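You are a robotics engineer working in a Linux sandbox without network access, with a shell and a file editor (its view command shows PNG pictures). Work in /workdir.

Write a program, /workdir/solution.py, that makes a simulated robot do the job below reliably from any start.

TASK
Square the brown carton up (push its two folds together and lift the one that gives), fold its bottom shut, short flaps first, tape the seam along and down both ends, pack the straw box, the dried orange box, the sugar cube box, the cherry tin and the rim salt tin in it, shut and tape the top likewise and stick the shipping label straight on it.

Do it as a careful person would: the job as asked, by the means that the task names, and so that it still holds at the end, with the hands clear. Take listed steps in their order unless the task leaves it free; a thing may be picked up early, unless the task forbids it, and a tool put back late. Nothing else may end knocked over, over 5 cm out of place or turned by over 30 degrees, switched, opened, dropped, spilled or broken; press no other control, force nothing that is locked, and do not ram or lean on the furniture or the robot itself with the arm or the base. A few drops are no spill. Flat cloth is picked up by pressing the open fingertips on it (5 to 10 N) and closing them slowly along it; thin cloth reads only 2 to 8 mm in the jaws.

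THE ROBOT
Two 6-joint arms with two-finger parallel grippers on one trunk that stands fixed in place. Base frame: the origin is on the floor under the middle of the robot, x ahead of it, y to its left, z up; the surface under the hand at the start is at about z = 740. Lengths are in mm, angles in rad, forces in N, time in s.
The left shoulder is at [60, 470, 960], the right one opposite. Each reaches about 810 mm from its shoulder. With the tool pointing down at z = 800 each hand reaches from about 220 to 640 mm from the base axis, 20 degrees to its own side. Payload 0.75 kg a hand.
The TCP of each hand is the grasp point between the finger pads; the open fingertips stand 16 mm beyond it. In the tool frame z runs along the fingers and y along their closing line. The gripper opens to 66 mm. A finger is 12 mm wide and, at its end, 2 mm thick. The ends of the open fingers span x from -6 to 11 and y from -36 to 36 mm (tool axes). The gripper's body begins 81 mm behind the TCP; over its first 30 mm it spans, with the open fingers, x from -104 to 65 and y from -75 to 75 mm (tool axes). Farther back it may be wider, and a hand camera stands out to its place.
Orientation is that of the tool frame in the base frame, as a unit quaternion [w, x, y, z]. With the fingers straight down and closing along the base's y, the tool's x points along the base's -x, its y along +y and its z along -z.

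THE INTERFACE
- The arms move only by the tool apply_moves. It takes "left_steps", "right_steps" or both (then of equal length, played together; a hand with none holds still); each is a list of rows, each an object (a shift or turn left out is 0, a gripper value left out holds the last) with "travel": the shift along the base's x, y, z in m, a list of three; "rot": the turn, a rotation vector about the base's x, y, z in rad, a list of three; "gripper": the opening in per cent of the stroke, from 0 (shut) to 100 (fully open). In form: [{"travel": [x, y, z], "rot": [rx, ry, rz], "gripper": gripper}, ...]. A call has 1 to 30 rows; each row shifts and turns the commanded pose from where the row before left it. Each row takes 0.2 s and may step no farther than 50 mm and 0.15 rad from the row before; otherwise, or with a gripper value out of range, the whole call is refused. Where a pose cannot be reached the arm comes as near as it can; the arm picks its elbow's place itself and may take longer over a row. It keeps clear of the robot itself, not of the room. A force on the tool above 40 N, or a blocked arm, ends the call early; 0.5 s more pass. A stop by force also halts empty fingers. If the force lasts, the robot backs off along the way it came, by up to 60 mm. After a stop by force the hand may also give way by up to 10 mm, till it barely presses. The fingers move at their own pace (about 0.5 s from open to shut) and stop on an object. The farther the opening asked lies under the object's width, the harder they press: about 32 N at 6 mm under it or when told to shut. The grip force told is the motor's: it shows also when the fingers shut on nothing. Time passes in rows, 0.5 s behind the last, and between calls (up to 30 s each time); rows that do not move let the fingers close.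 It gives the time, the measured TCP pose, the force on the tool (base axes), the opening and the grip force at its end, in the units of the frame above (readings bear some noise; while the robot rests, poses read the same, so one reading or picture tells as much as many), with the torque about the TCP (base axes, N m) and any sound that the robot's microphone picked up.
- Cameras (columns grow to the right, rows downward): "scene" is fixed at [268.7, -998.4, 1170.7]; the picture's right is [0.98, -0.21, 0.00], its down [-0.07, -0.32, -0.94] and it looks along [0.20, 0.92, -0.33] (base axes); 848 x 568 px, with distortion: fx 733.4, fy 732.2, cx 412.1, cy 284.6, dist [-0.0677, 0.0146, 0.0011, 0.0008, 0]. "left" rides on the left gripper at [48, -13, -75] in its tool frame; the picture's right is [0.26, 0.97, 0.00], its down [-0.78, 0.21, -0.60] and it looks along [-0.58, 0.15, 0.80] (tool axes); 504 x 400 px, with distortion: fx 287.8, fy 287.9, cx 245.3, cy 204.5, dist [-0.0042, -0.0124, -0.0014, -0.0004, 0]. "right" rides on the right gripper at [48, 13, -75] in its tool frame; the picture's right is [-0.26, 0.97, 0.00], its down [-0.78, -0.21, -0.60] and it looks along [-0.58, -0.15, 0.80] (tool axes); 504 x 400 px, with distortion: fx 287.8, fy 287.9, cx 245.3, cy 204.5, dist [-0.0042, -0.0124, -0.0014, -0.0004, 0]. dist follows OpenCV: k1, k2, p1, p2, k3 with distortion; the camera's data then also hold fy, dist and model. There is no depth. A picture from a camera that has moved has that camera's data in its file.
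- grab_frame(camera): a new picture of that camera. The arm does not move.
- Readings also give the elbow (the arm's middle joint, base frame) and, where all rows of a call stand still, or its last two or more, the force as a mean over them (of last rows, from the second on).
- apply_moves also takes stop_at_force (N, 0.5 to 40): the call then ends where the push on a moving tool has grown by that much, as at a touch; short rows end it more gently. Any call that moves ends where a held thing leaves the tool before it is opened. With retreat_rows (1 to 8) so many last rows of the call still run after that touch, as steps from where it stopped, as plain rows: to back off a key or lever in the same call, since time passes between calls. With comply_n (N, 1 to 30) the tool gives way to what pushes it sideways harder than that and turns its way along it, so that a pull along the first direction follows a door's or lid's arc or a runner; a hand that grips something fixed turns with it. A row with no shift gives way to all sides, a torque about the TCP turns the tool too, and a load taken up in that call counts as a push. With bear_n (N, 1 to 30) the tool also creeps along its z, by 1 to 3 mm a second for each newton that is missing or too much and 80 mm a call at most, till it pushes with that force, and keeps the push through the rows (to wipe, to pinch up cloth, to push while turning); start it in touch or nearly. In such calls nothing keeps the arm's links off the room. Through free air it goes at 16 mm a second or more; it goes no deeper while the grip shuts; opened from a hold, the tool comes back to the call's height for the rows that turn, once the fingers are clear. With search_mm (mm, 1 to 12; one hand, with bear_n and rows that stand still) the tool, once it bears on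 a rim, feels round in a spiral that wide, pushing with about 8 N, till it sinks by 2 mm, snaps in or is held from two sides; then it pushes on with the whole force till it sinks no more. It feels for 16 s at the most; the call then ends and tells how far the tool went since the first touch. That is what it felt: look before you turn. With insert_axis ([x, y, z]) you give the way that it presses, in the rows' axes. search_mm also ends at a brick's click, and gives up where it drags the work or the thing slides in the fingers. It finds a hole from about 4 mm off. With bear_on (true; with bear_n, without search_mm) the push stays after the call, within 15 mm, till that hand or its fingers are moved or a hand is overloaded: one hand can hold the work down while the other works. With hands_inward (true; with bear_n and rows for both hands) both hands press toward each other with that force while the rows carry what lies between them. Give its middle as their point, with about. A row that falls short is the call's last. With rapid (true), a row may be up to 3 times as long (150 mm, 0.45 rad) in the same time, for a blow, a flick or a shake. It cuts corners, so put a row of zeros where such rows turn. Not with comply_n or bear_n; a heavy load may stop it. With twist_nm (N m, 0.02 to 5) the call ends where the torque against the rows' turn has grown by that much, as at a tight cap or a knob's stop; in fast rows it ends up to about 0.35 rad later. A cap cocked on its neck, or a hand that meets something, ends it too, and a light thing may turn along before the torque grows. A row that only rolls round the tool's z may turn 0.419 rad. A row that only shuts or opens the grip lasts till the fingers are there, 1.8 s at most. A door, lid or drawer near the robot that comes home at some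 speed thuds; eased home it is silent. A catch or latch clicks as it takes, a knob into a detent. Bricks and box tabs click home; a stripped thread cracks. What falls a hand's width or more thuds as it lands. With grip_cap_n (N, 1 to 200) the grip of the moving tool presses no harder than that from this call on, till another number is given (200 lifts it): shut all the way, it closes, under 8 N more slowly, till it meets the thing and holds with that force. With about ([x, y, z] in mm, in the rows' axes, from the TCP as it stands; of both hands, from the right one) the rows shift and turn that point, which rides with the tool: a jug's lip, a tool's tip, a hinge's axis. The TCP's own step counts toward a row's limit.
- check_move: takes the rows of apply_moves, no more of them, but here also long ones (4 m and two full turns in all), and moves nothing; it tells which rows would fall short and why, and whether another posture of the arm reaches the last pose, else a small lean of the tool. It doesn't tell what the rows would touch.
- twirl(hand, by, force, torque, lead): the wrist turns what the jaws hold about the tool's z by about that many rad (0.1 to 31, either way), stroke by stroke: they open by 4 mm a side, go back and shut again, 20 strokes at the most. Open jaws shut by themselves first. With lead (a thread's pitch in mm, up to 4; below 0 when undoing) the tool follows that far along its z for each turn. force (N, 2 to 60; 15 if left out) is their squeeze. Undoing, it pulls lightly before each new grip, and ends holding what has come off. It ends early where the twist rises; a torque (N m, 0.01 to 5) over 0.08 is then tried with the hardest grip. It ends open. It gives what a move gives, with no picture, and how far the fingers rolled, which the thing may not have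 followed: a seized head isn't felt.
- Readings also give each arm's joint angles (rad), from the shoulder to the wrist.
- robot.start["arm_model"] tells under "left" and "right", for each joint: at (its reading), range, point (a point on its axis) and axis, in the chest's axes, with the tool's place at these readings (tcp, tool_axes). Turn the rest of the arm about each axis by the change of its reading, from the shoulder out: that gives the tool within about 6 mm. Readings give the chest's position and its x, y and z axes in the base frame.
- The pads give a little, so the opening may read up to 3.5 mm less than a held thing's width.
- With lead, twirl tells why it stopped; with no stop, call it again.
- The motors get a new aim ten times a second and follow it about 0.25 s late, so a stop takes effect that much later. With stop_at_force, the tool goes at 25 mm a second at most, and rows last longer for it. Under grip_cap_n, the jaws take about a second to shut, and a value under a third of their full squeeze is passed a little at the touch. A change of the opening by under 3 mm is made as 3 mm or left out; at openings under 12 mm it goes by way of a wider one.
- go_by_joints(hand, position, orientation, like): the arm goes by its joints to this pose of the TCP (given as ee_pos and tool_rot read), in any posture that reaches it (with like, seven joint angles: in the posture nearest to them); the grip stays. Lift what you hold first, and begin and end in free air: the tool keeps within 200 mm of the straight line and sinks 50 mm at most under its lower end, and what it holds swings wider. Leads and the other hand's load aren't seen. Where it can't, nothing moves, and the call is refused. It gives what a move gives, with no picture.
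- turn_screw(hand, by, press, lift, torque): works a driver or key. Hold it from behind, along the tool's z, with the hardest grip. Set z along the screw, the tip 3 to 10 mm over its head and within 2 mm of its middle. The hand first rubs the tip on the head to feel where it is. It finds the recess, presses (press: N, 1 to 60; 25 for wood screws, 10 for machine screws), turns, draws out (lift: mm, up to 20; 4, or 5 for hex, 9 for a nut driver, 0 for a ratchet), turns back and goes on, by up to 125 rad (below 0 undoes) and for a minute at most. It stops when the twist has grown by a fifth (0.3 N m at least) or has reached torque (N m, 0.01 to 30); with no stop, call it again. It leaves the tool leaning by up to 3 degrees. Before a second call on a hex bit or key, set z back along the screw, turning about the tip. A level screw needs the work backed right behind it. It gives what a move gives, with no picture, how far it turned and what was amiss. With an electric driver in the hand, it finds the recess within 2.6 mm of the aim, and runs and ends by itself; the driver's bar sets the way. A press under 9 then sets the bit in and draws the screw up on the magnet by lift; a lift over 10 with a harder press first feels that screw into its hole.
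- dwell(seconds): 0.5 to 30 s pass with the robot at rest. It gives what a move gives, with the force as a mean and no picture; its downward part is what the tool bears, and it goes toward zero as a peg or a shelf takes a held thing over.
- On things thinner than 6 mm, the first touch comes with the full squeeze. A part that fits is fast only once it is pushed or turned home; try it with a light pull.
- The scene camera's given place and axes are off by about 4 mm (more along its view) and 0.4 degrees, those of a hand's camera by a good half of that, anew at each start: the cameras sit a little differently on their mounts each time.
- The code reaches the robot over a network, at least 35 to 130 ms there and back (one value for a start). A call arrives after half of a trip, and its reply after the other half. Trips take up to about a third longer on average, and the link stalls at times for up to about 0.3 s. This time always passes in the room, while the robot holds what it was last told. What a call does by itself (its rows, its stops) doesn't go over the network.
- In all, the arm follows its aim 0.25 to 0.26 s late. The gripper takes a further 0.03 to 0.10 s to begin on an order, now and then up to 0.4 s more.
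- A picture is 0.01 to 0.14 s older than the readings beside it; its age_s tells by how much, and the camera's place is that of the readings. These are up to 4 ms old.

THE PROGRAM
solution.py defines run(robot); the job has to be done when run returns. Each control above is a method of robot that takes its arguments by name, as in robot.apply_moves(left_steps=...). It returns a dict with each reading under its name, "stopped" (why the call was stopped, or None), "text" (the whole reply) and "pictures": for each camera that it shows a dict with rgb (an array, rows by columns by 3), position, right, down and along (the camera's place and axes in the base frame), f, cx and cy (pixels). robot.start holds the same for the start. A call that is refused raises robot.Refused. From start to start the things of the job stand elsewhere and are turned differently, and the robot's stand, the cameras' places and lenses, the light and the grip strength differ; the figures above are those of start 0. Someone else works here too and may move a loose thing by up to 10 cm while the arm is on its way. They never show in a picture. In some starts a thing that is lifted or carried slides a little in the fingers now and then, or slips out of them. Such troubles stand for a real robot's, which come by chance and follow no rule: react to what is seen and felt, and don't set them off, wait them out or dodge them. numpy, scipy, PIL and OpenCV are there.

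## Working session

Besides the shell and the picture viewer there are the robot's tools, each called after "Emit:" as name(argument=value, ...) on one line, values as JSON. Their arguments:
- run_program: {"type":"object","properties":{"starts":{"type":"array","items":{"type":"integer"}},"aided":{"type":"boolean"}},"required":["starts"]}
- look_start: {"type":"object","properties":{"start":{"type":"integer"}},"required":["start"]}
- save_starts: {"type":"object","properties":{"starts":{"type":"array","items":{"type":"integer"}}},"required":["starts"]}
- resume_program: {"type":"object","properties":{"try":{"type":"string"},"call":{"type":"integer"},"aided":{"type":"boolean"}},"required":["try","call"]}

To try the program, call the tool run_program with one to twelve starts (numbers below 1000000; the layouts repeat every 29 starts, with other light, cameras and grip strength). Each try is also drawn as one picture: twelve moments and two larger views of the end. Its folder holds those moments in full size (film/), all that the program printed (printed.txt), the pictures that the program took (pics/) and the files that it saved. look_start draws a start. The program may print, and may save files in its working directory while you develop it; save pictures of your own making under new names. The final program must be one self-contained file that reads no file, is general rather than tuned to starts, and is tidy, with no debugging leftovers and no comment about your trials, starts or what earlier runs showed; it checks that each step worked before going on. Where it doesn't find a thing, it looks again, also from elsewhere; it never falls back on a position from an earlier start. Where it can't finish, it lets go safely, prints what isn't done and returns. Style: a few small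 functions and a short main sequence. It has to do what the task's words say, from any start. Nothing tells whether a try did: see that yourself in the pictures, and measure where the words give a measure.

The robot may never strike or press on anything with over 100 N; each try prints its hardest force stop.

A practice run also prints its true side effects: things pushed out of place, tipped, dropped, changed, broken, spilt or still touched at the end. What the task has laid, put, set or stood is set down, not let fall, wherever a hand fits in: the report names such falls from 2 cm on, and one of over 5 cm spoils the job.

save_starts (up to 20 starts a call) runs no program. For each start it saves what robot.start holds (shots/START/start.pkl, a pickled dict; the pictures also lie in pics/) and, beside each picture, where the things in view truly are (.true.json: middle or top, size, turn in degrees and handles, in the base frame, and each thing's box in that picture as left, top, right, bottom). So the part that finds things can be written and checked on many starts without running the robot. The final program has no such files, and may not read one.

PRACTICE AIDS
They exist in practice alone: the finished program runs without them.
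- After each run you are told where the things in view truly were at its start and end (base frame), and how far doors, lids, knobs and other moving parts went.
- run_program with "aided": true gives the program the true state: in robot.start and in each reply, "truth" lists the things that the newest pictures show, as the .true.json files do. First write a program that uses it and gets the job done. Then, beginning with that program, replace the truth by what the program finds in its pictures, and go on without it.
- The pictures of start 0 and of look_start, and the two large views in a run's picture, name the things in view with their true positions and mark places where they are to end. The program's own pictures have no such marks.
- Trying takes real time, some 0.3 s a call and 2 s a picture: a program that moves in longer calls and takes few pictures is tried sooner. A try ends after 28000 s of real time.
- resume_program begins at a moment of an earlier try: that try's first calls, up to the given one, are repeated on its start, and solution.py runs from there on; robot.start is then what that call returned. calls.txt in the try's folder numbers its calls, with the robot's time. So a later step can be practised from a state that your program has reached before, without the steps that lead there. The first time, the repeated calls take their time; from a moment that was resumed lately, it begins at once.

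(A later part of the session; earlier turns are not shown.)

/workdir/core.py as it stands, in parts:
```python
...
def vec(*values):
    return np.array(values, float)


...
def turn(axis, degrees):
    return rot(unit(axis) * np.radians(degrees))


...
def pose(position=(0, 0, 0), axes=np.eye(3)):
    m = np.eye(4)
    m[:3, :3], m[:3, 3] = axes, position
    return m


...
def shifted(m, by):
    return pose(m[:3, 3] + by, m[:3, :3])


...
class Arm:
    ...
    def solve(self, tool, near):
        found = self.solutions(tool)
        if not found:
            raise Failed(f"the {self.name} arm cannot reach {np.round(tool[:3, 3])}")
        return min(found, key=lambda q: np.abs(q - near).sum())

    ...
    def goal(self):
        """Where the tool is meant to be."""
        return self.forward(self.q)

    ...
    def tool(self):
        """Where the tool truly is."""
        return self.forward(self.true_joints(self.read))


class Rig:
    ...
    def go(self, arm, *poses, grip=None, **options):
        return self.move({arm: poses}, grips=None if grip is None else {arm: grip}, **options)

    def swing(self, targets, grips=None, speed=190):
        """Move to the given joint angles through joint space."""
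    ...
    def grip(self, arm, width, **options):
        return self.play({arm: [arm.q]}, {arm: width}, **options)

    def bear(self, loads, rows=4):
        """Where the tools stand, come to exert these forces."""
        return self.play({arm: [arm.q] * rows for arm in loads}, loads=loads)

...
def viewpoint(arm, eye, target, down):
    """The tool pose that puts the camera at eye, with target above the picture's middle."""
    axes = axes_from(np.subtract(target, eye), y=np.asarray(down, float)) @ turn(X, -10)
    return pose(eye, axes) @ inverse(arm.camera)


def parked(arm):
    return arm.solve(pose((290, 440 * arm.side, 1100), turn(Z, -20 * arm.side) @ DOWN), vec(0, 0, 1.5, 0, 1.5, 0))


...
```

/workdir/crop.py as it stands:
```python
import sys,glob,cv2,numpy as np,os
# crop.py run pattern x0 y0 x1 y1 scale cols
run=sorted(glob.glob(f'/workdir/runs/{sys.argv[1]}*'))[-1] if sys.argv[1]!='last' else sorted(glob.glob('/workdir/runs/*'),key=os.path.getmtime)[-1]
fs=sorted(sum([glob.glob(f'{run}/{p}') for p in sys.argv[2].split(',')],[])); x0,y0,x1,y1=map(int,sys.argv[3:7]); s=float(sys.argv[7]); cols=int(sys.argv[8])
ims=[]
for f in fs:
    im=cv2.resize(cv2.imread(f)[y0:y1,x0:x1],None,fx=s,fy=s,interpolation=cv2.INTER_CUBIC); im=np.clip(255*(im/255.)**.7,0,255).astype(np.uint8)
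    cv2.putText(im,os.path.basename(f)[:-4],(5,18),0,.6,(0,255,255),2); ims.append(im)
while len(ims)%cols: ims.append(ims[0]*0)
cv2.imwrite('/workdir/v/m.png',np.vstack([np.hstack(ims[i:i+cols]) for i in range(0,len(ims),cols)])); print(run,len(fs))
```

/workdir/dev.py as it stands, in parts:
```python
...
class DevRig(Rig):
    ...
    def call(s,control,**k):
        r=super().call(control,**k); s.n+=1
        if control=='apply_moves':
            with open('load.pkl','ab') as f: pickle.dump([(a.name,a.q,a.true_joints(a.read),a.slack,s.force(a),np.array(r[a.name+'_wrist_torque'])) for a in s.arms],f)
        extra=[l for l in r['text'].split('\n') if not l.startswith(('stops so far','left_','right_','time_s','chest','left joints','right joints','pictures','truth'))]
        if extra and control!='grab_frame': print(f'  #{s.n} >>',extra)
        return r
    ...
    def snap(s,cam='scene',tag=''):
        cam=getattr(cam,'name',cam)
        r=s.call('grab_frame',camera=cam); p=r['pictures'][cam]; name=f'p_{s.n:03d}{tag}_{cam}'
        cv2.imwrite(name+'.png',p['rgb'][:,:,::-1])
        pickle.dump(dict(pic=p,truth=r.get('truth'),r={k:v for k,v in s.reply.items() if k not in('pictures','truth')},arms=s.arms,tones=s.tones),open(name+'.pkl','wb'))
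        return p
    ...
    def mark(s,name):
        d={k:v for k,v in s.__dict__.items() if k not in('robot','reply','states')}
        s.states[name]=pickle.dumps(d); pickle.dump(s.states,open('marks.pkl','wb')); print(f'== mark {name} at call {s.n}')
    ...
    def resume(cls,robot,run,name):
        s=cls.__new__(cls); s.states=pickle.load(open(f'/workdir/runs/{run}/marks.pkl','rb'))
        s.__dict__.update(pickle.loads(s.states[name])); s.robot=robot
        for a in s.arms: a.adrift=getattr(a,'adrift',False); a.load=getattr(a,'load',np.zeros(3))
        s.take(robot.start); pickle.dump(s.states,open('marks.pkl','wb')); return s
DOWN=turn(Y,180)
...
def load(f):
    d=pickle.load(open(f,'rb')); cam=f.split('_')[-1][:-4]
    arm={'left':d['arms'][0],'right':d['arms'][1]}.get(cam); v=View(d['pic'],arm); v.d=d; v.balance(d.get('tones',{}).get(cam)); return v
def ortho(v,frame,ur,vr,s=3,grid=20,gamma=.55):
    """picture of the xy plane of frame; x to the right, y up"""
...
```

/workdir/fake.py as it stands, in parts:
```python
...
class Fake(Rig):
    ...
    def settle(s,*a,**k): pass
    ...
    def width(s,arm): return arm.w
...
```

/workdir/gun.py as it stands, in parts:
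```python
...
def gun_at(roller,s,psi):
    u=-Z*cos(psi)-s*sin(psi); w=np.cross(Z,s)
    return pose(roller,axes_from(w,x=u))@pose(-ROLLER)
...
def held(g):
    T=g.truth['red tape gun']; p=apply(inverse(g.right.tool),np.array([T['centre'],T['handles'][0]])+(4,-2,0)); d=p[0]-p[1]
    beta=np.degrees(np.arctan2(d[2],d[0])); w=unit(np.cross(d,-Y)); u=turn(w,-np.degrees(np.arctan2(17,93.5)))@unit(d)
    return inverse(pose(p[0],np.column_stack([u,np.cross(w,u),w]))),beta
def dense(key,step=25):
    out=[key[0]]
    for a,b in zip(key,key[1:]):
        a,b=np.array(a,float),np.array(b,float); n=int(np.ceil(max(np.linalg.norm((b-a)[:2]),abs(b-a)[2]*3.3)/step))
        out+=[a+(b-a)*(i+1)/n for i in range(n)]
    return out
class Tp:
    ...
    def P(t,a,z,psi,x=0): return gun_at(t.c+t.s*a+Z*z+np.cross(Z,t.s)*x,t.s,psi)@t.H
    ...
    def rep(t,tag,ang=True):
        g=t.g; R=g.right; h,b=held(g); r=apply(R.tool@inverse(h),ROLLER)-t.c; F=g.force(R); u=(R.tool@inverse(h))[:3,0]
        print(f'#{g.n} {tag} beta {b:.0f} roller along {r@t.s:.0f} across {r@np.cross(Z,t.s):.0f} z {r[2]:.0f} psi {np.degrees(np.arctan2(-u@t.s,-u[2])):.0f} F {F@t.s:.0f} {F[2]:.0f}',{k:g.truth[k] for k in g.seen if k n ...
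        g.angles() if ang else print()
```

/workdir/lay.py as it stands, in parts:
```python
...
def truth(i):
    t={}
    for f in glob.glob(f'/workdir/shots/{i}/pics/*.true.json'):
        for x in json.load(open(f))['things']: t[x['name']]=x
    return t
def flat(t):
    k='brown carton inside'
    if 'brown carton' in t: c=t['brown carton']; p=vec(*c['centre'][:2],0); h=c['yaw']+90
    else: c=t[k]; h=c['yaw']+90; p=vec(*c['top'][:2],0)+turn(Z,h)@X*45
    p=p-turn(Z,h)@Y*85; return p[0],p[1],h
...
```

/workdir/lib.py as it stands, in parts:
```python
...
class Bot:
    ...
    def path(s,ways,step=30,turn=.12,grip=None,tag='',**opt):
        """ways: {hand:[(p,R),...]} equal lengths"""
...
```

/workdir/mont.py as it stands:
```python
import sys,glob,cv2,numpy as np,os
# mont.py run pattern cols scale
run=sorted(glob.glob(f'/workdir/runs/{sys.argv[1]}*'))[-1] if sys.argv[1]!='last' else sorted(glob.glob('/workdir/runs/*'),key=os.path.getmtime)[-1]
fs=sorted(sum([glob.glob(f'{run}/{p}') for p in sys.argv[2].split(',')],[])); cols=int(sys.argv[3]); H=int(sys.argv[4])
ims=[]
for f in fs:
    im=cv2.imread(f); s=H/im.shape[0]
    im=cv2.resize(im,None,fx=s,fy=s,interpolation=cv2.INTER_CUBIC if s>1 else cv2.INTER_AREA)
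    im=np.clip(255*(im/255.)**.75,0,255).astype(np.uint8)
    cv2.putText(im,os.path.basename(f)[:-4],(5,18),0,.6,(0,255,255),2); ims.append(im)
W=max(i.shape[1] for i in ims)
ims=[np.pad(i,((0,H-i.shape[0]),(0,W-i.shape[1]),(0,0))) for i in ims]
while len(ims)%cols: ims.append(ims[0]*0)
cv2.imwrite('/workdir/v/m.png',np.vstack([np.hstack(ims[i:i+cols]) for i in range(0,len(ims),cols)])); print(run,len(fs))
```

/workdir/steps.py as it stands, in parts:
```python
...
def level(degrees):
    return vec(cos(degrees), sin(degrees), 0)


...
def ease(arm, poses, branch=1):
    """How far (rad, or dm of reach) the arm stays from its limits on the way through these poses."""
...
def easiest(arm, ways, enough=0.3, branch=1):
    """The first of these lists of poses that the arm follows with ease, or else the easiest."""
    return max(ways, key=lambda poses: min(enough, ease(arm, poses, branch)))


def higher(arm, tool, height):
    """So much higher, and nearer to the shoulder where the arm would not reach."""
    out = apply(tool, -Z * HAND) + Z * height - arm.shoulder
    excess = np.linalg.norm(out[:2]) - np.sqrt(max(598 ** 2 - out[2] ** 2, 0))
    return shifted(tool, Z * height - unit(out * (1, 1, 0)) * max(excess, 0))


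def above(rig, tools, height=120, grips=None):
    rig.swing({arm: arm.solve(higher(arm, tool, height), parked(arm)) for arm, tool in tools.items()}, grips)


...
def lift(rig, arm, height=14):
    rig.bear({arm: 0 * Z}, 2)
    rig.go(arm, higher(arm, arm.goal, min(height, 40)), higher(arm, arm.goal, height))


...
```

View /workdir/v/m.png

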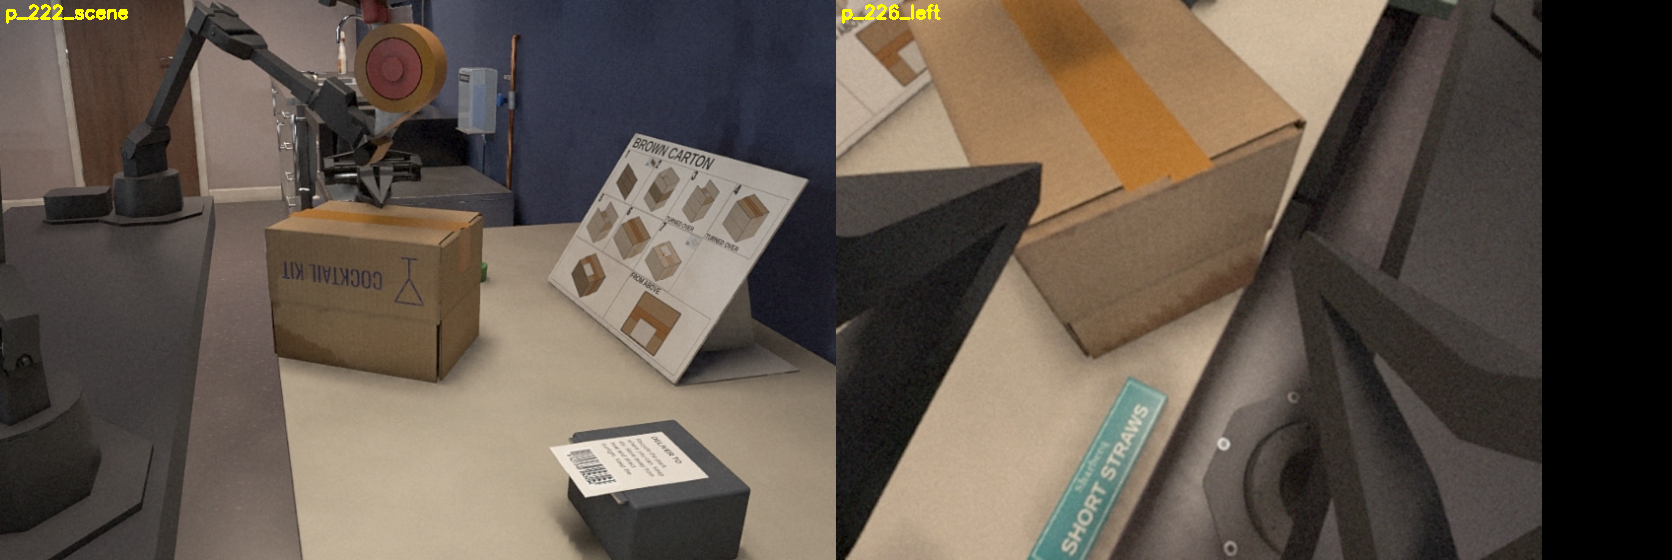

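```bash
cd /workdir; cat > solution.py <<'E'
import sys; sys.path.insert(0,'/workdir')
from gun import *
def run(robot):
    g=DevRig.resume(robot,'074_start0','end'); L,R=g.arms; t=Tp(g,(429.5,-52,930),57); P=t.P; s=t.s
    g.go(R,P(126,12,52),P(134,6,58),speed=40,loads={R:Z*3}); t.rep('edge')
    g.go(R,P(134,-14,60),speed=40); t.rep('wall')
    g.bear({R:-s*9+Z*3}); t.rep('press')
    g.go(R,P(134,-35,60),speed=40); t.rep('down')
    g.go(R,P(134,-55,60),speed=40); t.rep('down'); g.snap(); g.mark('down')
    for psi in (50,43,36,29,22):
        g.go(R,P(134+max(0,40-psi)*.4,-55,psi),speed=50); t.rep(f'tilt {psi}')
        if 'snap' in g.reply['text']: break
    g.go(R,P(165,-55,psi),speed=50,loads={R:s*0}); t.rep('away')
    g.go(R,P(165,60,10),P(0,90,10),speed=90)
    lift(g,L,100); c=t.c+s*124-Z*30
    g.swing({L:L.solve(viewpoint(L,c+s*130+Z*150+vec(40,60,0),c,-Z),parked(L))},{L:66}); g.snap(L)
E
```

```text
(no output)
```

Emit:
resume_program(try="074_start0", call=211, aided=true)

```text
start 0: the program ran to its end; ended at 404 s after 14 calls; force stops 0; side effects: kit gun is still touched; picture: runs/076_start0/film.png
truly, at the start (base frame, mm): brown carton middle [475.0, 35.0, 742.0], turned -90.0 degrees; straw box middle [310.0, 156.0, 753.0], turned -89.0 degrees; brown carton inside top [430.0, 35.0, 828.0], turned -90.0 degrees; dried orange box middle [402.0, 339.0, 757.0], turned -90.0 degrees; sugar cube box middle [507.0, 465.0, 755.0], turned -127.0 degrees; cherry tin middle [587.0, 300.0, 760.0], turned 159.0 degrees; rim salt tin middle [646.0, 207.0, 754.0], turned -94.0 degrees; shipping label middle [565.0, -505.0, 815.0], turned -90.0 degrees; brown carton left bottom flap middle [385.0, 70.0, 749.0], turned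 to 0.0 degrees (shut 90.0, open 0.0); brown carton left wall middle [475.0, 70.0, 749.0], turned to 2.0 degrees (shut 90.0, open 0.0); brown carton front bottom flap middle [381.0, 35.0, 742.0], turned to 0.0 degrees (shut 90.0, open 0.0); brown carton back bottom flap middle [381.0, -135.0, 752.0], turned to 0.0 degrees (shut 90.0, open 0.0); brown carton right bottom flap middle [385.0, -170.0, 745.0], turned to -0.0 degrees (shut 90.0, open 0.0); brown carton left top flap middle [565.0, 70.0, 749.0], turned to 0.0 degrees (shut 90.0, open 0.0); brown carton back wall middle [475.0, -135.0, 752.0], turned to 178.0 degrees (shut 90.0, open 0.0); brown carton front top flap middle [569.0, 35.0, 742.0], turned to 0.0 degrees (shut 90.0, open 0.0)
truly, at the end (base frame, mm): brown carton middle [378.0, -119.0, 876.0], turned -33.0 degrees; straw box middle [310.0, 156.0, 753.0], turned -89.0 degrees; brown carton inside top [424.0, -46.0, 921.0], turned -33.0 degrees; rim salt tin middle [646.0, 207.0, 754.0], turned -94.0 degrees; shipping label middle [565.0, -505.0, 815.0], turned -90.0 degrees; red tape gun middle [444.0, -59.0, 1165.0], turned -37.0 degrees; brown carton left wall middle [325.0, 18.0, 876.0], turned to 87.7 degrees (shut 90.0, open 0.0); brown carton left bottom flap middle [360.0, -7.0, 923.0], turned to 90.0 degrees (shut 90.0, open 0.0); brown carton left top flap middle [325.0, 18.0, 787.0], turned to -0.0 degrees (shut 90.0, open 0.0); brown carton back bottom flap middle [453.0, -13.0, 927.0], turned to 90.3 degrees (shut 90.0, open 0.0); brown carton front bottom flap middle [401.0, -83.0, 927.0], turned to 90.2 degrees (shut 90.0, open 0.0); brown carton back wall middle [477.0, 24.0, 876.0], turned to 92.3 degrees (shut 90.0, open 0.0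); brown carton back top flap middle [476.0, 22.0, 783.0], turned to 2.1 degrees (shut 90.0, open 0.0); brown carton right bottom flap middle [494.0, -89.0, 923.0], turned to 90.0 degrees (shut 90.0, open 0.0); brown carton front top flap middle [378.0, -118.0, 783.0], turned to 1.8 degrees (shut 90.0, open 0.0); brown carton right wall middle [530.0, -113.0, 876.0], turned to 87.7 degrees (shut 90.0, open 0.0)
truly, parts that move: brown carton left bottom flap turns from 90 (shut) to 0 (open) degrees: 0 at the start, 0 to 90 on the way, 90 at the end; brown carton left wall turns from 90 (shut) to 0 (open) degrees: 2 at the start, 2 to 87.7 on the way, 87.7 at the end; brown carton front bottom flap turns from 90 (shut) to 0 (open) degrees: 0 at the start, 0 to 90.2 on the way, 90.2 at the end; brown carton back bottom flap turns from 90 (shut) to 0 (open) degrees: 0 at the start, 0 to 90.3 on the way, 90.3 at the end; brown carton right bottom flap turns from 90 (shut) to 0 (open) degrees: -0 at the start, -0 to 90 on the way, 90 at the end; brown carton left top flap turns from 90 (shut) to 0 (open) degrees: 0 at the start, 0 to 0 on the way, -0 at the end; brown carton back wall turns from 90 (shut) to 0 (open) degrees: 178 at the start, 92.3 to 178 on the way, 92.3 at the end; brown carton front top flap turns from 90 (shut) to 0 (open) degrees: 0 at the start, 0 to 3.2 on the way, 1.8 at the end
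#212 edge beta 31 roller along 140 across -2 z 4 psi 56 F -9 -6  #212  front [377.0, -121.0, 876.0] -33.0 90 in [424.0, -47.0, 921.0] -33.0 kB=90 kT=1 fB=90 fT=3 lB=90 lw=87.7 rB=90 rw=87.7
#213 wall beta 31 roller along 139 across -2 z -15 psi 58 F 1 -0  #213  =
  #214 >> ['heard: rip']
#214 press beta 31 roller along 136 across -2 z -20 psi 57 F 3 -1  #214  =
#215 down beta 31 roller along 135 across -0 z -38 psi 56 F 7 1  #215  =
  #216 >> ['heard: rip']
#216 down beta 31 roller along 135 across -1 z -59 psi 56 F 6 1  #216  front [377.0, -120.0, 876.0] -33.0 90 in [424.0, -47.0, 921.0] -33.0 kB=90 kT=1 fB=90 fT=3 lB=90 lw=87.7 rB=90 rw=87.7
== mark down at call 217
#218 tilt 50 beta 31 roller along 135 across -3 z -64 psi 45 F 11 -6  #218  front [378.0, -119.0, 876.0] -33.0 90 in [424.0, -46.0, 921.0] -33.0 kB=90 kT=2 fB=90 fT=2 lB=90 lw=87.7 rB=90 rw=87.7
  #219 >> ['heard: snap']
#219 tilt 43 beta 31 roller along 136 across -3 z -61 psi 38 F 10 -5  #219  front [378.0, -119.0, 876.0] -33.0 90 in [425.0, -46.0, 921.0] -33.0 kB=90 kT=2 fB=90 fT=2 lB=90 lw=87.7 rB=90 rw=87.7
#220 away beta 32 roller along 174 across -2 z -64 psi 39 F -8 -6  #220  =
```

```bash
cd /workdir; python crop.py last 'p_*left.png' 60 0 400 300 2.5 1
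```

```text
/workdir/runs/076_start0 1
```

View /workdir/v/m.png

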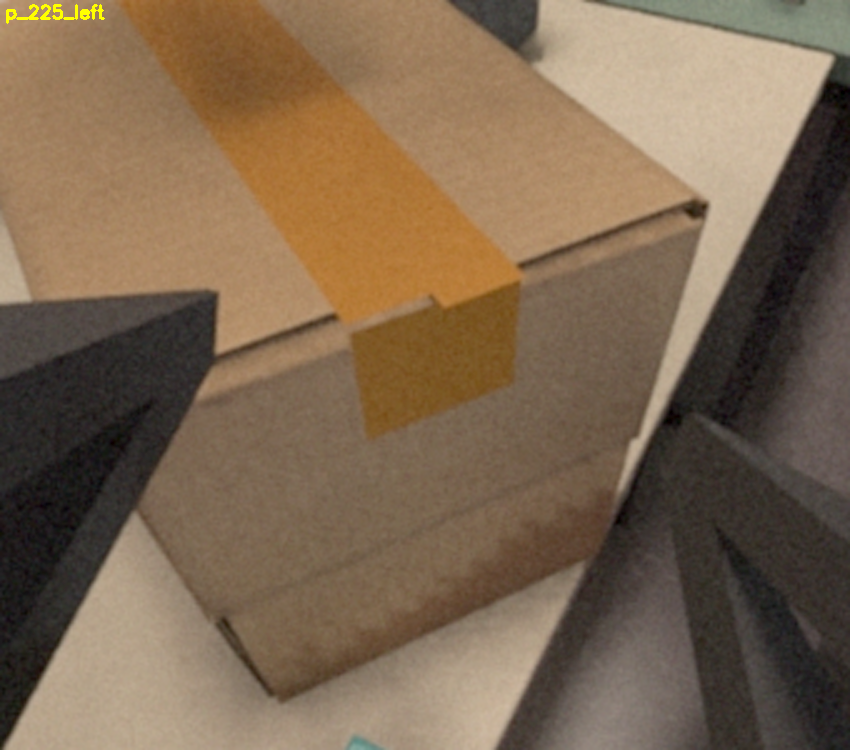

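```bash
cd /workdir
python - <<'E'
from gun import *
v=load('runs/076_start0/p_225_left.pkl'); s=level(147); c=vec(430.5,-50,929)
a=ortho(v,pose(c+s*123.6,np.column_stack([np.cross(Z,s),Z,s])),(-95,95),(-120,15),s=3.5,grid=10)
v=load('runs/075_start0/p_222_scene.pkl')
b=ortho(v,pose(c-s*123.6,np.column_stack([-np.cross(Z,s),Z,-s])),(-95,95),(-120,15),s=3.5,grid=10)
cv2.imwrite('v/m.png',np.hstack([a,b]))
E
```

```text
(no output)
```

View /workdir/v/m.png

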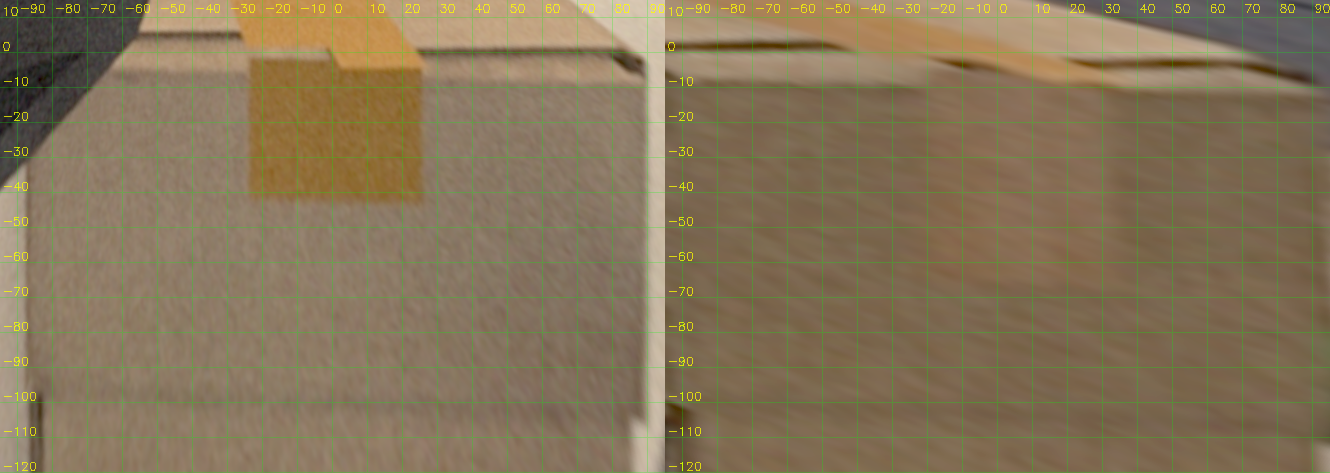

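```bash
cd /workdir
cat > t6.py <<'E'
from fake import *
from gun import *
R=Arm('right',-1)
key=[(-160,-55,3),(-136,-55,3),(-136,12,3),(-110,12,5),(0,12,25),(124,12,52),(136,-15,58),(136,-68,58),(137,-68,36),(165,-68,40),(165,40,30)]
for (x,y,h) in ((427,-51,57),(470,-50,57),(470,-100,57),(470,0,57),(470,-50,40),(470,-50,25),(470,-50,70),(500,-50,57),(400,-100,40),(430,-50,10),(400,0,57),(400,-150,0)):
 s=level(h+90); line=f'{x} {y:4d} {h:2d}'
 for ztop in (930,846):
  c=vec(x,y,ztop); line+=' |'
  for beta in (30,40,50,55,60):
    H=pose((-46,-17,-2),turn(Y,-beta)@DOWN@turn(Z,180))
    P=[gun_at(c+s*a+Z*z,s,psi)@H for a,z,psi in dense(key,8)]
    e=[ease(R,P,b) for b in(1,-1)]
    line+=f" {'+-'[np.argmax(e)]}{max(e):.2f}" if max(e)>-1 else '   .  '
 print(line)
E
python t6.py
```

```text
427  -51 57 | +0.30 +0.54 +0.23 +0.07   .   | +0.04 +0.32 +0.37 +0.32 +0.25
470  -50 57 | +0.31 +0.21   .     .     .   | +0.05 +0.34 +0.30 +0.15   .  
470 -100 57 | +0.25 +0.37 +0.07   .     .   | +-0.01 +0.27 +0.49 +0.34 +0.19
470    0 57 | +0.29   .     .     .     .   | +0.13 +0.29 +0.08   .     .  
470  -50 40 |   .     .     .     .     .   | +0.08   .     .     .     .  
470  -50 25 |   .     .     .     .     .   |   .     .     .     .     .  
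470  -50 70 | +0.03   .     .     .     .   | +-0.08 +0.14   .     .     .  
500  -50 57 | +0.24   .     .     .     .   | +0.07 +0.34 +0.06   .     .  
400 -100 40 | +0.19 +0.16   .     .     .   | +0.03 +0.16   .     .     .  
430  -50 10 |   .     .     .     .     .   |   .     .     .     .     .  
400    0 57 | +0.35 +0.18   .     .     .   | +0.09 +0.27 +0.09   .     .  
400 -150  0 |   .     .     .     .     .   |   .     .     .     .     .  
```

```bash
cd /workdir; cat > t6.py <<'E'
from fake import *
from gun import *
R=Arm('right',-1); p1,p2=10,53
key=[(-155,-55,p1),(-136,-55,p1),(-136,14,p1),(0,12,28),(124,12,p2),(136,-68,p2),(137,-68,36),(165,-68,40),(165,20,40)]
for ztop in (930,846):
 for beta in (42,58):
  print('z',ztop,'beta',beta)
  H=pose((-46,-17,-2),turn(Y,-beta)@DOWN@turn(Z,180))
  for x in (360,420,480):
   line=f'{x}:'
   for y in (-200,-150,-100,-50,0,50,100):
    ok=[]
    for h in range(20,86,4):
     s=level(h+90); c=vec(x,y,ztop)
     if ease(R,[gun_at(c+s*a+Z*z,s,psi)@H for a,z,psi in dense(key,60)],1)>.12: ok.append(h)
    line+=f' {y}:'+(f'{ok[0]}-{ok[-1]}' if ok else '  .  ')
   print(line)
E
python t6.py; cat lay.py; python - <<'E'
from lay import *
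for i in range(29):
    t=truth(i); print(i,np.round(flat(t)).astype(int).tolist(),[int(a) for a in t['shipping label']['centre'][:2]],int(t['shipping label']['yaw']),end=' | ' if i%3<2 else '\n')
E
```

```text
z 930 beta 42
360: -200:24-84 -150:36-84 -100:44-84 -50:52-84 0:60-84 50:68-72 100:  .  
420: -200:24-84 -150:36-84 -100:44-84 -50:52-76 0:60-68 50:  .   100:  .  
480: -200:28-76 -150:36-72 -100:44-68 -50:52-60 0:  .   50:  .   100:  .  
z 930 beta 58
360: -200:36-84 -150:44-84 -100:52-84 -50:60-76 0:  .   50:  .   100:  .  
420: -200:36-84 -150:44-76 -100:52-68 -50:  .   0:  .   50:  .   100:  .  
480: -200:40-60 -150:48-56 -100:  .   -50:  .   0:  .   50:  .   100:  .  
z 846 beta 42
360: -200:20-80 -150:28-84 -100:36-84 -50:48-84 0:56-84 50:64-84 100:72-76
420: -200:20-72 -150:28-76 -100:36-76 -50:48-80 0:56-80 50:60-72 100:  .  
480: -200:24-64 -150:32-68 -100:40-72 -50:48-72 0:56-64 50:  .   100:  .  
z 846 beta 58
360: -200:28-84 -150:36-84 -100:48-84 -50:56-84 0:64-84 50:  .   100:  .  
420: -200:28-84 -150:40-84 -100:48-84 -50:56-76 0:64-64 50:  .   100:  .  
480: -200:32-80 -150:40-72 -100:48-68 -50:56-56 0:  .   50:  .   100:  .  
from dev import *
import json,glob
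def truth(i):
    t={}
    for f in glob.glob(f'/workdir/shots/{i}/pics/*.true.json'):
        for x in json.load(open(f))['things']: t[x['name']]=x
    return t
def flat(t):
    k='brown carton inside'
    if 'brown carton' in t: c=t['brown carton']; p=vec(*c['centre'][:2],0); h=c['yaw']+90
    else: c=t[k]; h=c['yaw']+90; p=vec(*c['top'][:2],0)+turn(Z,h)@X*45
    p=p-turn(Z,h)@Y*85; return p[0],p[1],h
if __name__=='__main__':
  W=np.full((5*330,6*330,3),255,np.uint8)
  for i in range(29):
    t=truth(i); x,y,h=flat(t); im=W[(i//6)*330:(i//6+1)*330,(i%6)*330:(i%6+1)*330]
    px=lambda p:np.round(np.stack([165-p[...,1]/4.4,300-(p[...,0]-100)/3.2*.727-60],-1)).astype(np.int32)
    def rect(x,y,h,a,b,col): cv2.polylines(im,[px(apply(on_table(x,y,h),[(-a/2,-b/2,0),(a/2,-b/2,0),(a/2,b/2,0),(-a/2,b/2,0)]))],True,col,1)
    rect(x,y,h,274,410,(0,90,160)); rect(100,0,0,164,1400,(90,90,90))
    for k,v in t.items():
        if 'carton' not in k and 'size' in v and 'centre' in v: rect(*v['centre'][:2],v['yaw'],*v['size'][:2],(0,0,255) if 'gun' in k else (200,0,0) if 'label' in k else (0,130,0))
    cv2.circle(im,tuple(px(vec(450,0,0))),2,(0,0,0),-1); cv2.putText(im,f'{i}: {x:.0f},{y:.0f},{h:.0f}',(5,40),0,.55,(0,0,0),1)
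  cv2.imwrite('v/lay.png',np.vstack([W[r*330+20:r*330+240] for r in range(5)]))
0 [475, -50, 0] [565, -505] -90 | 1 [458, 40, 5] [454, -432] -88 | 2 [475, 0, 0] [565, -455] -90
3 [425, 0, 0] [515, -455] -90 | 4 [466, -99, 2] [603, -524] -109 | 5 [378, 64, 15] [615, -415] -103
6 [421, -137, 13] [442, -594] -56 | 7 [375, 0, 0] [465, -455] -90 | 8 [425, 0, 0] [515, -455] -90
9 [525, 100, 0] [615, -355] -90 | 10 [425, 0, 0] [515, -455] -90 | 11 [396, -64, 27] [564, -554] -58
12 [461, -132, -15] [386, -570] -115 | 13 [443, -10, 16] [470, -509] -97 | 14 [475, -50, 0] [565, -505] -90
15 [475, -50, 0] [565, -505] -90 | 16 [391, -27, -3] [390, -481] -124 | 17 [422, 30, -18] [478, -448] -82
18 [475, -50, 0] [565, -505] -90 | 19 [375, -100, 0] [465, -555] -90 | 20 [475, -50, 0] [565, -505] -90
21 [404, -31, 0] [502, -482] -116 | 22 [383, -20, -1] [553, -491] -85 | 23 [434, -36, 10] [407, -463] -108
24 [397, 30, 3] [411, -461] -61 | 25 [435, 43, 15] [557, -450] -81 | 26 [384, -67, -14] [538, -546] -57
27 [425, 0, 0] [515, -455] -90 | 28 [385, -13, 7] [496, -475] -118 | 
```

```bash
cd /workdir
cat >> steps.py <<'E'


# ---------------------------------------------------------------- the tape gun

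ROLLER, NOSE, HANDLE = vec(142, -50, 0), vec(153, -50, -27), vec(-46, -17, -3)      # x to its nose, z up as it lies
HANG, GUN_WEIGHT = 42, 4


def gun_grip(pitch):
    """The hand on the gun's handle, leaning towards the handle's end."""
    return pose(HANDLE, turn(Y, -pitch) @ turn(X, 180))


def tipping(arm, gun):
    """The gun is too heavy to be held level. So the hand lets it swivel on its nose, then stands it steeper."""
    def way(askew):
        lying = gun @ pose(HANDLE, turn(Z, askew)) @ pose(-HANDLE)
        swivelling = [lying @ pose(NOSE, turn(Y, a)) @ pose(-NOSE) @ gun_grip(12 + a) for a in np.linspace(0, HANG - 12, 5)]
        steeper = [lying @ pose(NOSE - X * 2.5 * a, turn(Y, HANG - 12 + a)) @ pose(-NOSE) @ gun_grip(HANG) for a in (9, 18, 27)]
        return [shifted(swivelling[0], Z * 45), *swivelling, *steeper, shifted(steeper[-1], Z * 60)]

    return easiest(arm, [way(askew) for askew in (0, 4, -4, 8, -8, 12, -12, 15, -15)], 0.17)


def take_gun(rig, gun):
    arm = rig.right
    way = tipping(arm, gun)
    above(rig, {arm: way[0]}, 100, {arm: 46})
    rig.go(arm, way[0])
    rig.settle(arm)
    rig.go(arm, way[1], speed=50)
    rig.settle(arm); rig.gun('at')
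    rig.grip(arm, 0, grip_cap_n=13); rig.gun('gripped')
    rig.go(arm, *way[2:6], speed=60, loads={arm: Z * GUN_WEIGHT / 2}); rig.gun('swivelled')
    rig.grip(arm, 0, grip_cap_n=200); rig.gun('tight')
    rig.go(arm, *way[6:9], speed=80); rig.gun('steep')
    rig.go(arm, way[9], speed=80, loads={arm: Z * GUN_WEIGHT}); rig.gun('lifted')
    return way


def put_gun_back(rig, way):
    arm = rig.right
    rig.go(arm, *(shifted(tool, Z * 12) for tool in way[8:4:-1]), way[5], speed=80); rig.gun('nose down')
    rig.grip(arm, 0, grip_cap_n=13)
    rig.go(arm, *way[4:1:-1], shifted(way[1], Z * 2), speed=50, loads={arm: 0 * Z}); rig.gun('lying')
    rig.grip(arm, 46, grip_cap_n=200)
    rig.go(arm, way[0], higher(arm, way[0], 100)); rig.gun('let go')
E
cat >> gun.py <<'E'
def _gun(g,tag=''):
    T=g.truth['red tape gun']; H,b=held(g); R=g.right
    print(f'#{g.n} {tag} gun',T['centre'],T['yaw'],T['tilt'],T['foot_top_z'][0],'grip at',np.round(H[:3,3],1),f'beta {b:.1f} w {g.width(R)} F',g.reply['right_gripper_force'],'e',np.round(R.tool[:3,3]-R.goal[:3,3]),np.round(R.read[3:],2),'' if 'red tape gun' in g.seen else 'STALE')
DevRig.gun=_gun
def true_gun(g):
    T=g.truth['red tape gun']; return pose(np.array(T['centre'])+(4,-2,0),turn(Z,T['yaw']))
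E
cat > solution.py <<'E'
import sys; sys.path.insert(0,'/workdir')
from gun import *
import steps
def run(robot):
    g=DevRig.resume(robot,'066_start0','long'); L,R=g.arms
    g.swing({R:parked(R)},{R:50}); g.snap()
    for k in range(2):
        way=take_gun(g,true_gun(g)); g.call('dwell',seconds=4); g.snap(); g.gun('after 4s'); q=R.q
        g.swing({R:vec(.2,0,1.5,0,.85,0)}); g.snap(R); g.snap(); g.gun('hanging')
        g.swing({R:q}); g.gun('back'); put_gun_back(g,way); g.snap()
E
```

```text
(no output)
```

Emit:
resume_program(try="066_start0", call=148, aided=true)

```text
start 0: the program ran to its end; ended at 395 s after 50 calls; force stops 1, the hardest at 42 N; side effects: kit carton back bottom is still touched; kit carton front bottom is still touched; picture: runs/077_start0/film.png
truly, at the start (base frame, mm): brown carton middle [475.0, 35.0, 742.0], turned -90.0 degrees; straw box middle [310.0, 156.0, 753.0], turned -89.0 degrees; brown carton inside top [430.0, 35.0, 828.0], turned -90.0 degrees; dried orange box middle [402.0, 339.0, 757.0], turned -90.0 degrees; sugar cube box middle [507.0, 465.0, 755.0], turned -127.0 degrees; cherry tin middle [587.0, 300.0, 760.0], turned 159.0 degrees; rim salt tin middle [646.0, 207.0, 754.0], turned -94.0 degrees; shipping label middle [565.0, -505.0, 815.0], turned -90.0 degrees; brown carton left bottom flap middle [385.0, 70.0, 749.0], turned to 0.0 degrees (shut 90.0, open 0.0); brown carton left wall middle [475.0, 70.0, 749.0], turned to 2.0 degrees (shut 90.0, open 0.0); brown carton front bottom flap middle [381.0, 35.0, 742.0], turned to 0.0 degrees (shut 90.0, open 0.0); brown carton back bottom flap middle [381.0, -135.0, 752.0], turned to 0.0 degrees (shut 90.0, open 0.0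); brown carton right bottom flap middle [385.0, -170.0, 745.0], turned to -0.0 degrees (shut 90.0, open 0.0); brown carton left top flap middle [565.0, 70.0, 749.0], turned to 0.0 degrees (shut 90.0, open 0.0); brown carton back wall middle [475.0, -135.0, 752.0], turned to 178.0 degrees (shut 90.0, open 0.0); brown carton front top flap middle [569.0, 35.0, 742.0], turned to 0.0 degrees (shut 90.0, open 0.0)
truly, at the end (base frame, mm): brown carton middle [379.0, -121.0, 876.0], turned -33.0 degrees; brown carton inside top [425.0, -48.0, 921.0], turned -33.0 degrees; shipping label middle [565.0, -505.0, 815.0], turned -90.0 degrees; brown carton left bottom flap middle [361.0, -9.0, 923.0], turned to 89.6 degrees (shut 90.0, open 0.0); brown carton front bottom flap middle [402.0, -85.0, 930.0], turned to 86.0 degrees (shut 90.0, open 0.0); brown carton back bottom flap middle [454.0, -15.0, 930.0], turned to 85.9 degrees (shut 90.0, open 0.0); brown carton left wall middle [325.0, 16.0, 876.0], turned to 87.7 degrees (shut 90.0, open 0.0); red tape gun middle [509.0, -369.0, 769.0], turned -6.0 degrees; brown carton left top flap middle [325.0, 16.0, 787.0], turned to -0.0 degrees (shut 90.0, open 0.0); brown carton right wall middle [531.0, -115.0, 876.0], turned to 87.7 degrees (shut 90.0, open 0.0); brown carton back top flap middle [477.0, 21.0, 783.0], turned to 1.3 degrees (shut 90.0, open 0.0); brown carton front top flap middle [379.0, -120.0, 783.0], turned to 2.2 degrees (shut 90.0, open 0.0); label feeder middle [591.0, -505.0, 777.0], turned -90.0 degrees; brown carton right top flap middle [531.0, -115.0, 787.0], turned to 0.0 degrees (shut 90.0, open 0.0)
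truly, parts that move: brown carton left bottom flap turns from 90 (shut) to 0 (open) degrees: 0 at the start, 0 to 90 on the way, 89.6 at the end; brown carton left wall turns from 90 (shut) to 0 (open) degrees: 2 at the start, 2 to 87.7 on the way, 87.7 at the end; brown carton front bottom flap turns from 90 (shut) to 0 (open) degrees: 0 at the start, 0 to 90.3 on the way, 86 at the end; brown carton back bottom flap turns from 90 (shut) to 0 (open) degrees: 0 at the start, 0 to 90.1 on the way, 85.9 at the end; brown carton right bottom flap turns from 90 (shut) to 0 (open) degrees: -0 at the start, -0 to 90.2 on the way, 89.6 at the end; brown carton left top flap turns from 90 (shut) to 0 (open) degrees: 0 at the start, 0 to 0 on the way, -0 at the end; brown carton back wall turns from 90 (shut) to 0 (open) degrees: 178 at the start, 178 to 178 on the way, 178 at the end; brown carton front top flap turns from 90 (shut) to 0 (open) degrees: 0 at the start, 0 to 4.2 on the way, 2.2 at the end
t [-53.1 -15.5  -6.5] beta 51.6 w 21.8 F 29.4 e [ 0. -1.  1.] [ 0.06  0.87 -0.04] 
#167 back gun [543.0, -390.0, 953.0] -22.0 60 801.0 grip at [-51.  -18.1  -4.5] beta 46.7 w 22.6 F 31.7 e [-1. -6. 14.] [ 0.12  1.82 -2.83] 
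  #168 >> ['stopped in row 4 (right hand): the force on the tool passed its limit at 42 N (the readings are from after the stop); the commanded pose is now the measured one']
#168 nose down gun [538.0, -380.0, 946.0] -29.0 53 802.0 grip at [-42.1 -16.   -6.9] beta 39.5 w 24.8 F 30.9 e [0. 0. 0.] [ 0.14  1.73 -2.8 ] 
#170 lying gun [511.0, -370.0, 769.0] -5.0 0 740.0 grip at [-36.7 -16.    1.4] beta 12.4 w 22.6 F 10.2 e [3. 1. 2.] [-0.11  0.52 -2.65] 
#172 let go gun [511.0, -370.0, 769.0] -5.0 0 740.0 grip at [-38.4 -16.6 140.4] beta 11.9 w 45.5 F 0.3 e [ 2.  1. -2.] [-0.05  0.93 -2.72] 
#181 at gun [511.0, -370.0, 769.0] -5.0 0 740.0 grip at [-46.3 -16.1  -3.1] beta 11.9 w 45.5 F 0.1 e [-0.  1. -0.] [-0.12  0.5  -2.62] 
#182 gripped gun [511.0, -370.0, 769.0] -5.0 0 740.0 grip at [-45.4 -15.5  -2.1] beta 12.2 w 22.6 F 11.7 e [1. 2. 1.] [-0.12  0.49 -2.63] 
#183 swivelled gun [549.0, -375.0, 841.0] -6.0 30 736.0 grip at [-48.7 -15.7  -4.1] beta 41.1 w 22.6 F 11.4 e [ 1.  3. -2.] [-0.05  0.82 -2.75] 
#184 tight gun [550.0, -375.0, 842.0] -6.0 31 736.0 grip at [-49.1 -15.7  -4.9] beta 42.4 w 22.2 F 30.3 e [2. 3. 0.] [-0.04  0.83 -2.75] 
#185 steep gun [537.0, -374.0, 883.0] -6.0 60 733.0 grip at [-48.9 -16.3  -4.6] beta 44.8 w 21.8 F 29.8 e [-0.  2.  1.] [ 0.14  1.62 -2.9 ] 
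#186 lifted gun [537.0, -375.0, 941.0] -7.0 61 792.0 grip at [-49.6 -16.3  -4.3] beta 45.0 w 21.8 F 29.8 e [-0.  2. -0.] [ 0.14  1.8  -2.87] 
#188 after 4s gun [538.0, -376.0, 944.0] -7.0 60 795.0 grip at [-49.2 -16.2  -4.1] beta 45.4 w 21.8 F 29.8 e [1. 1. 2.] [ 0.14  1.8  -2.87] 
#191 hanging gun [551.0, -385.0, 1091.0] 11.0 96 935.0 grip at [-50.9 -16.6  -6.1] beta 50.0 w 21.8 F 29.5 e [2. 1. 2.] [ 0.05  0.88 -0.02] 
#192 back gun [539.0, -386.0, 953.0] -20.0 59 802.0 grip at [-49.1 -17.1  -4. ] beta 45.2 w 22.2 F 31.0 e [ 1. -4. 12.] [ 0.12  1.82 -2.83] 
#193 nose down gun [552.0, -381.0, 865.0] -12.0 11 808.0 grip at [-43.5 -17.4  -4.4] beta 24.1 w 22.2 F 31.0 e [4. 0. 7.] [-0.05  0.83 -2.73] 
#195 lying gun [509.0, -369.0, 769.0] -6.0 1 740.0 grip at [-41.2 -16.2  -0.1] beta 12.4 w 22.2 F 13.8 e [3. 2. 1.] [-0.12  0.5  -2.63] 
#197 let go gun [509.0, -369.0, 769.0] -6.0 0 740.0 grip at [-43.4 -16.  142.2] beta 12.0 w 46.2 F 0.0 e [1. 2. 0.] [-0.05  0.92 -2.7 ]
```

```bash
cd /workdir; python mont.py last 'p_*right.png,p_190*.png,p_187*.png' 2 480
```

```text
/workdir/runs/077_start0 3
```

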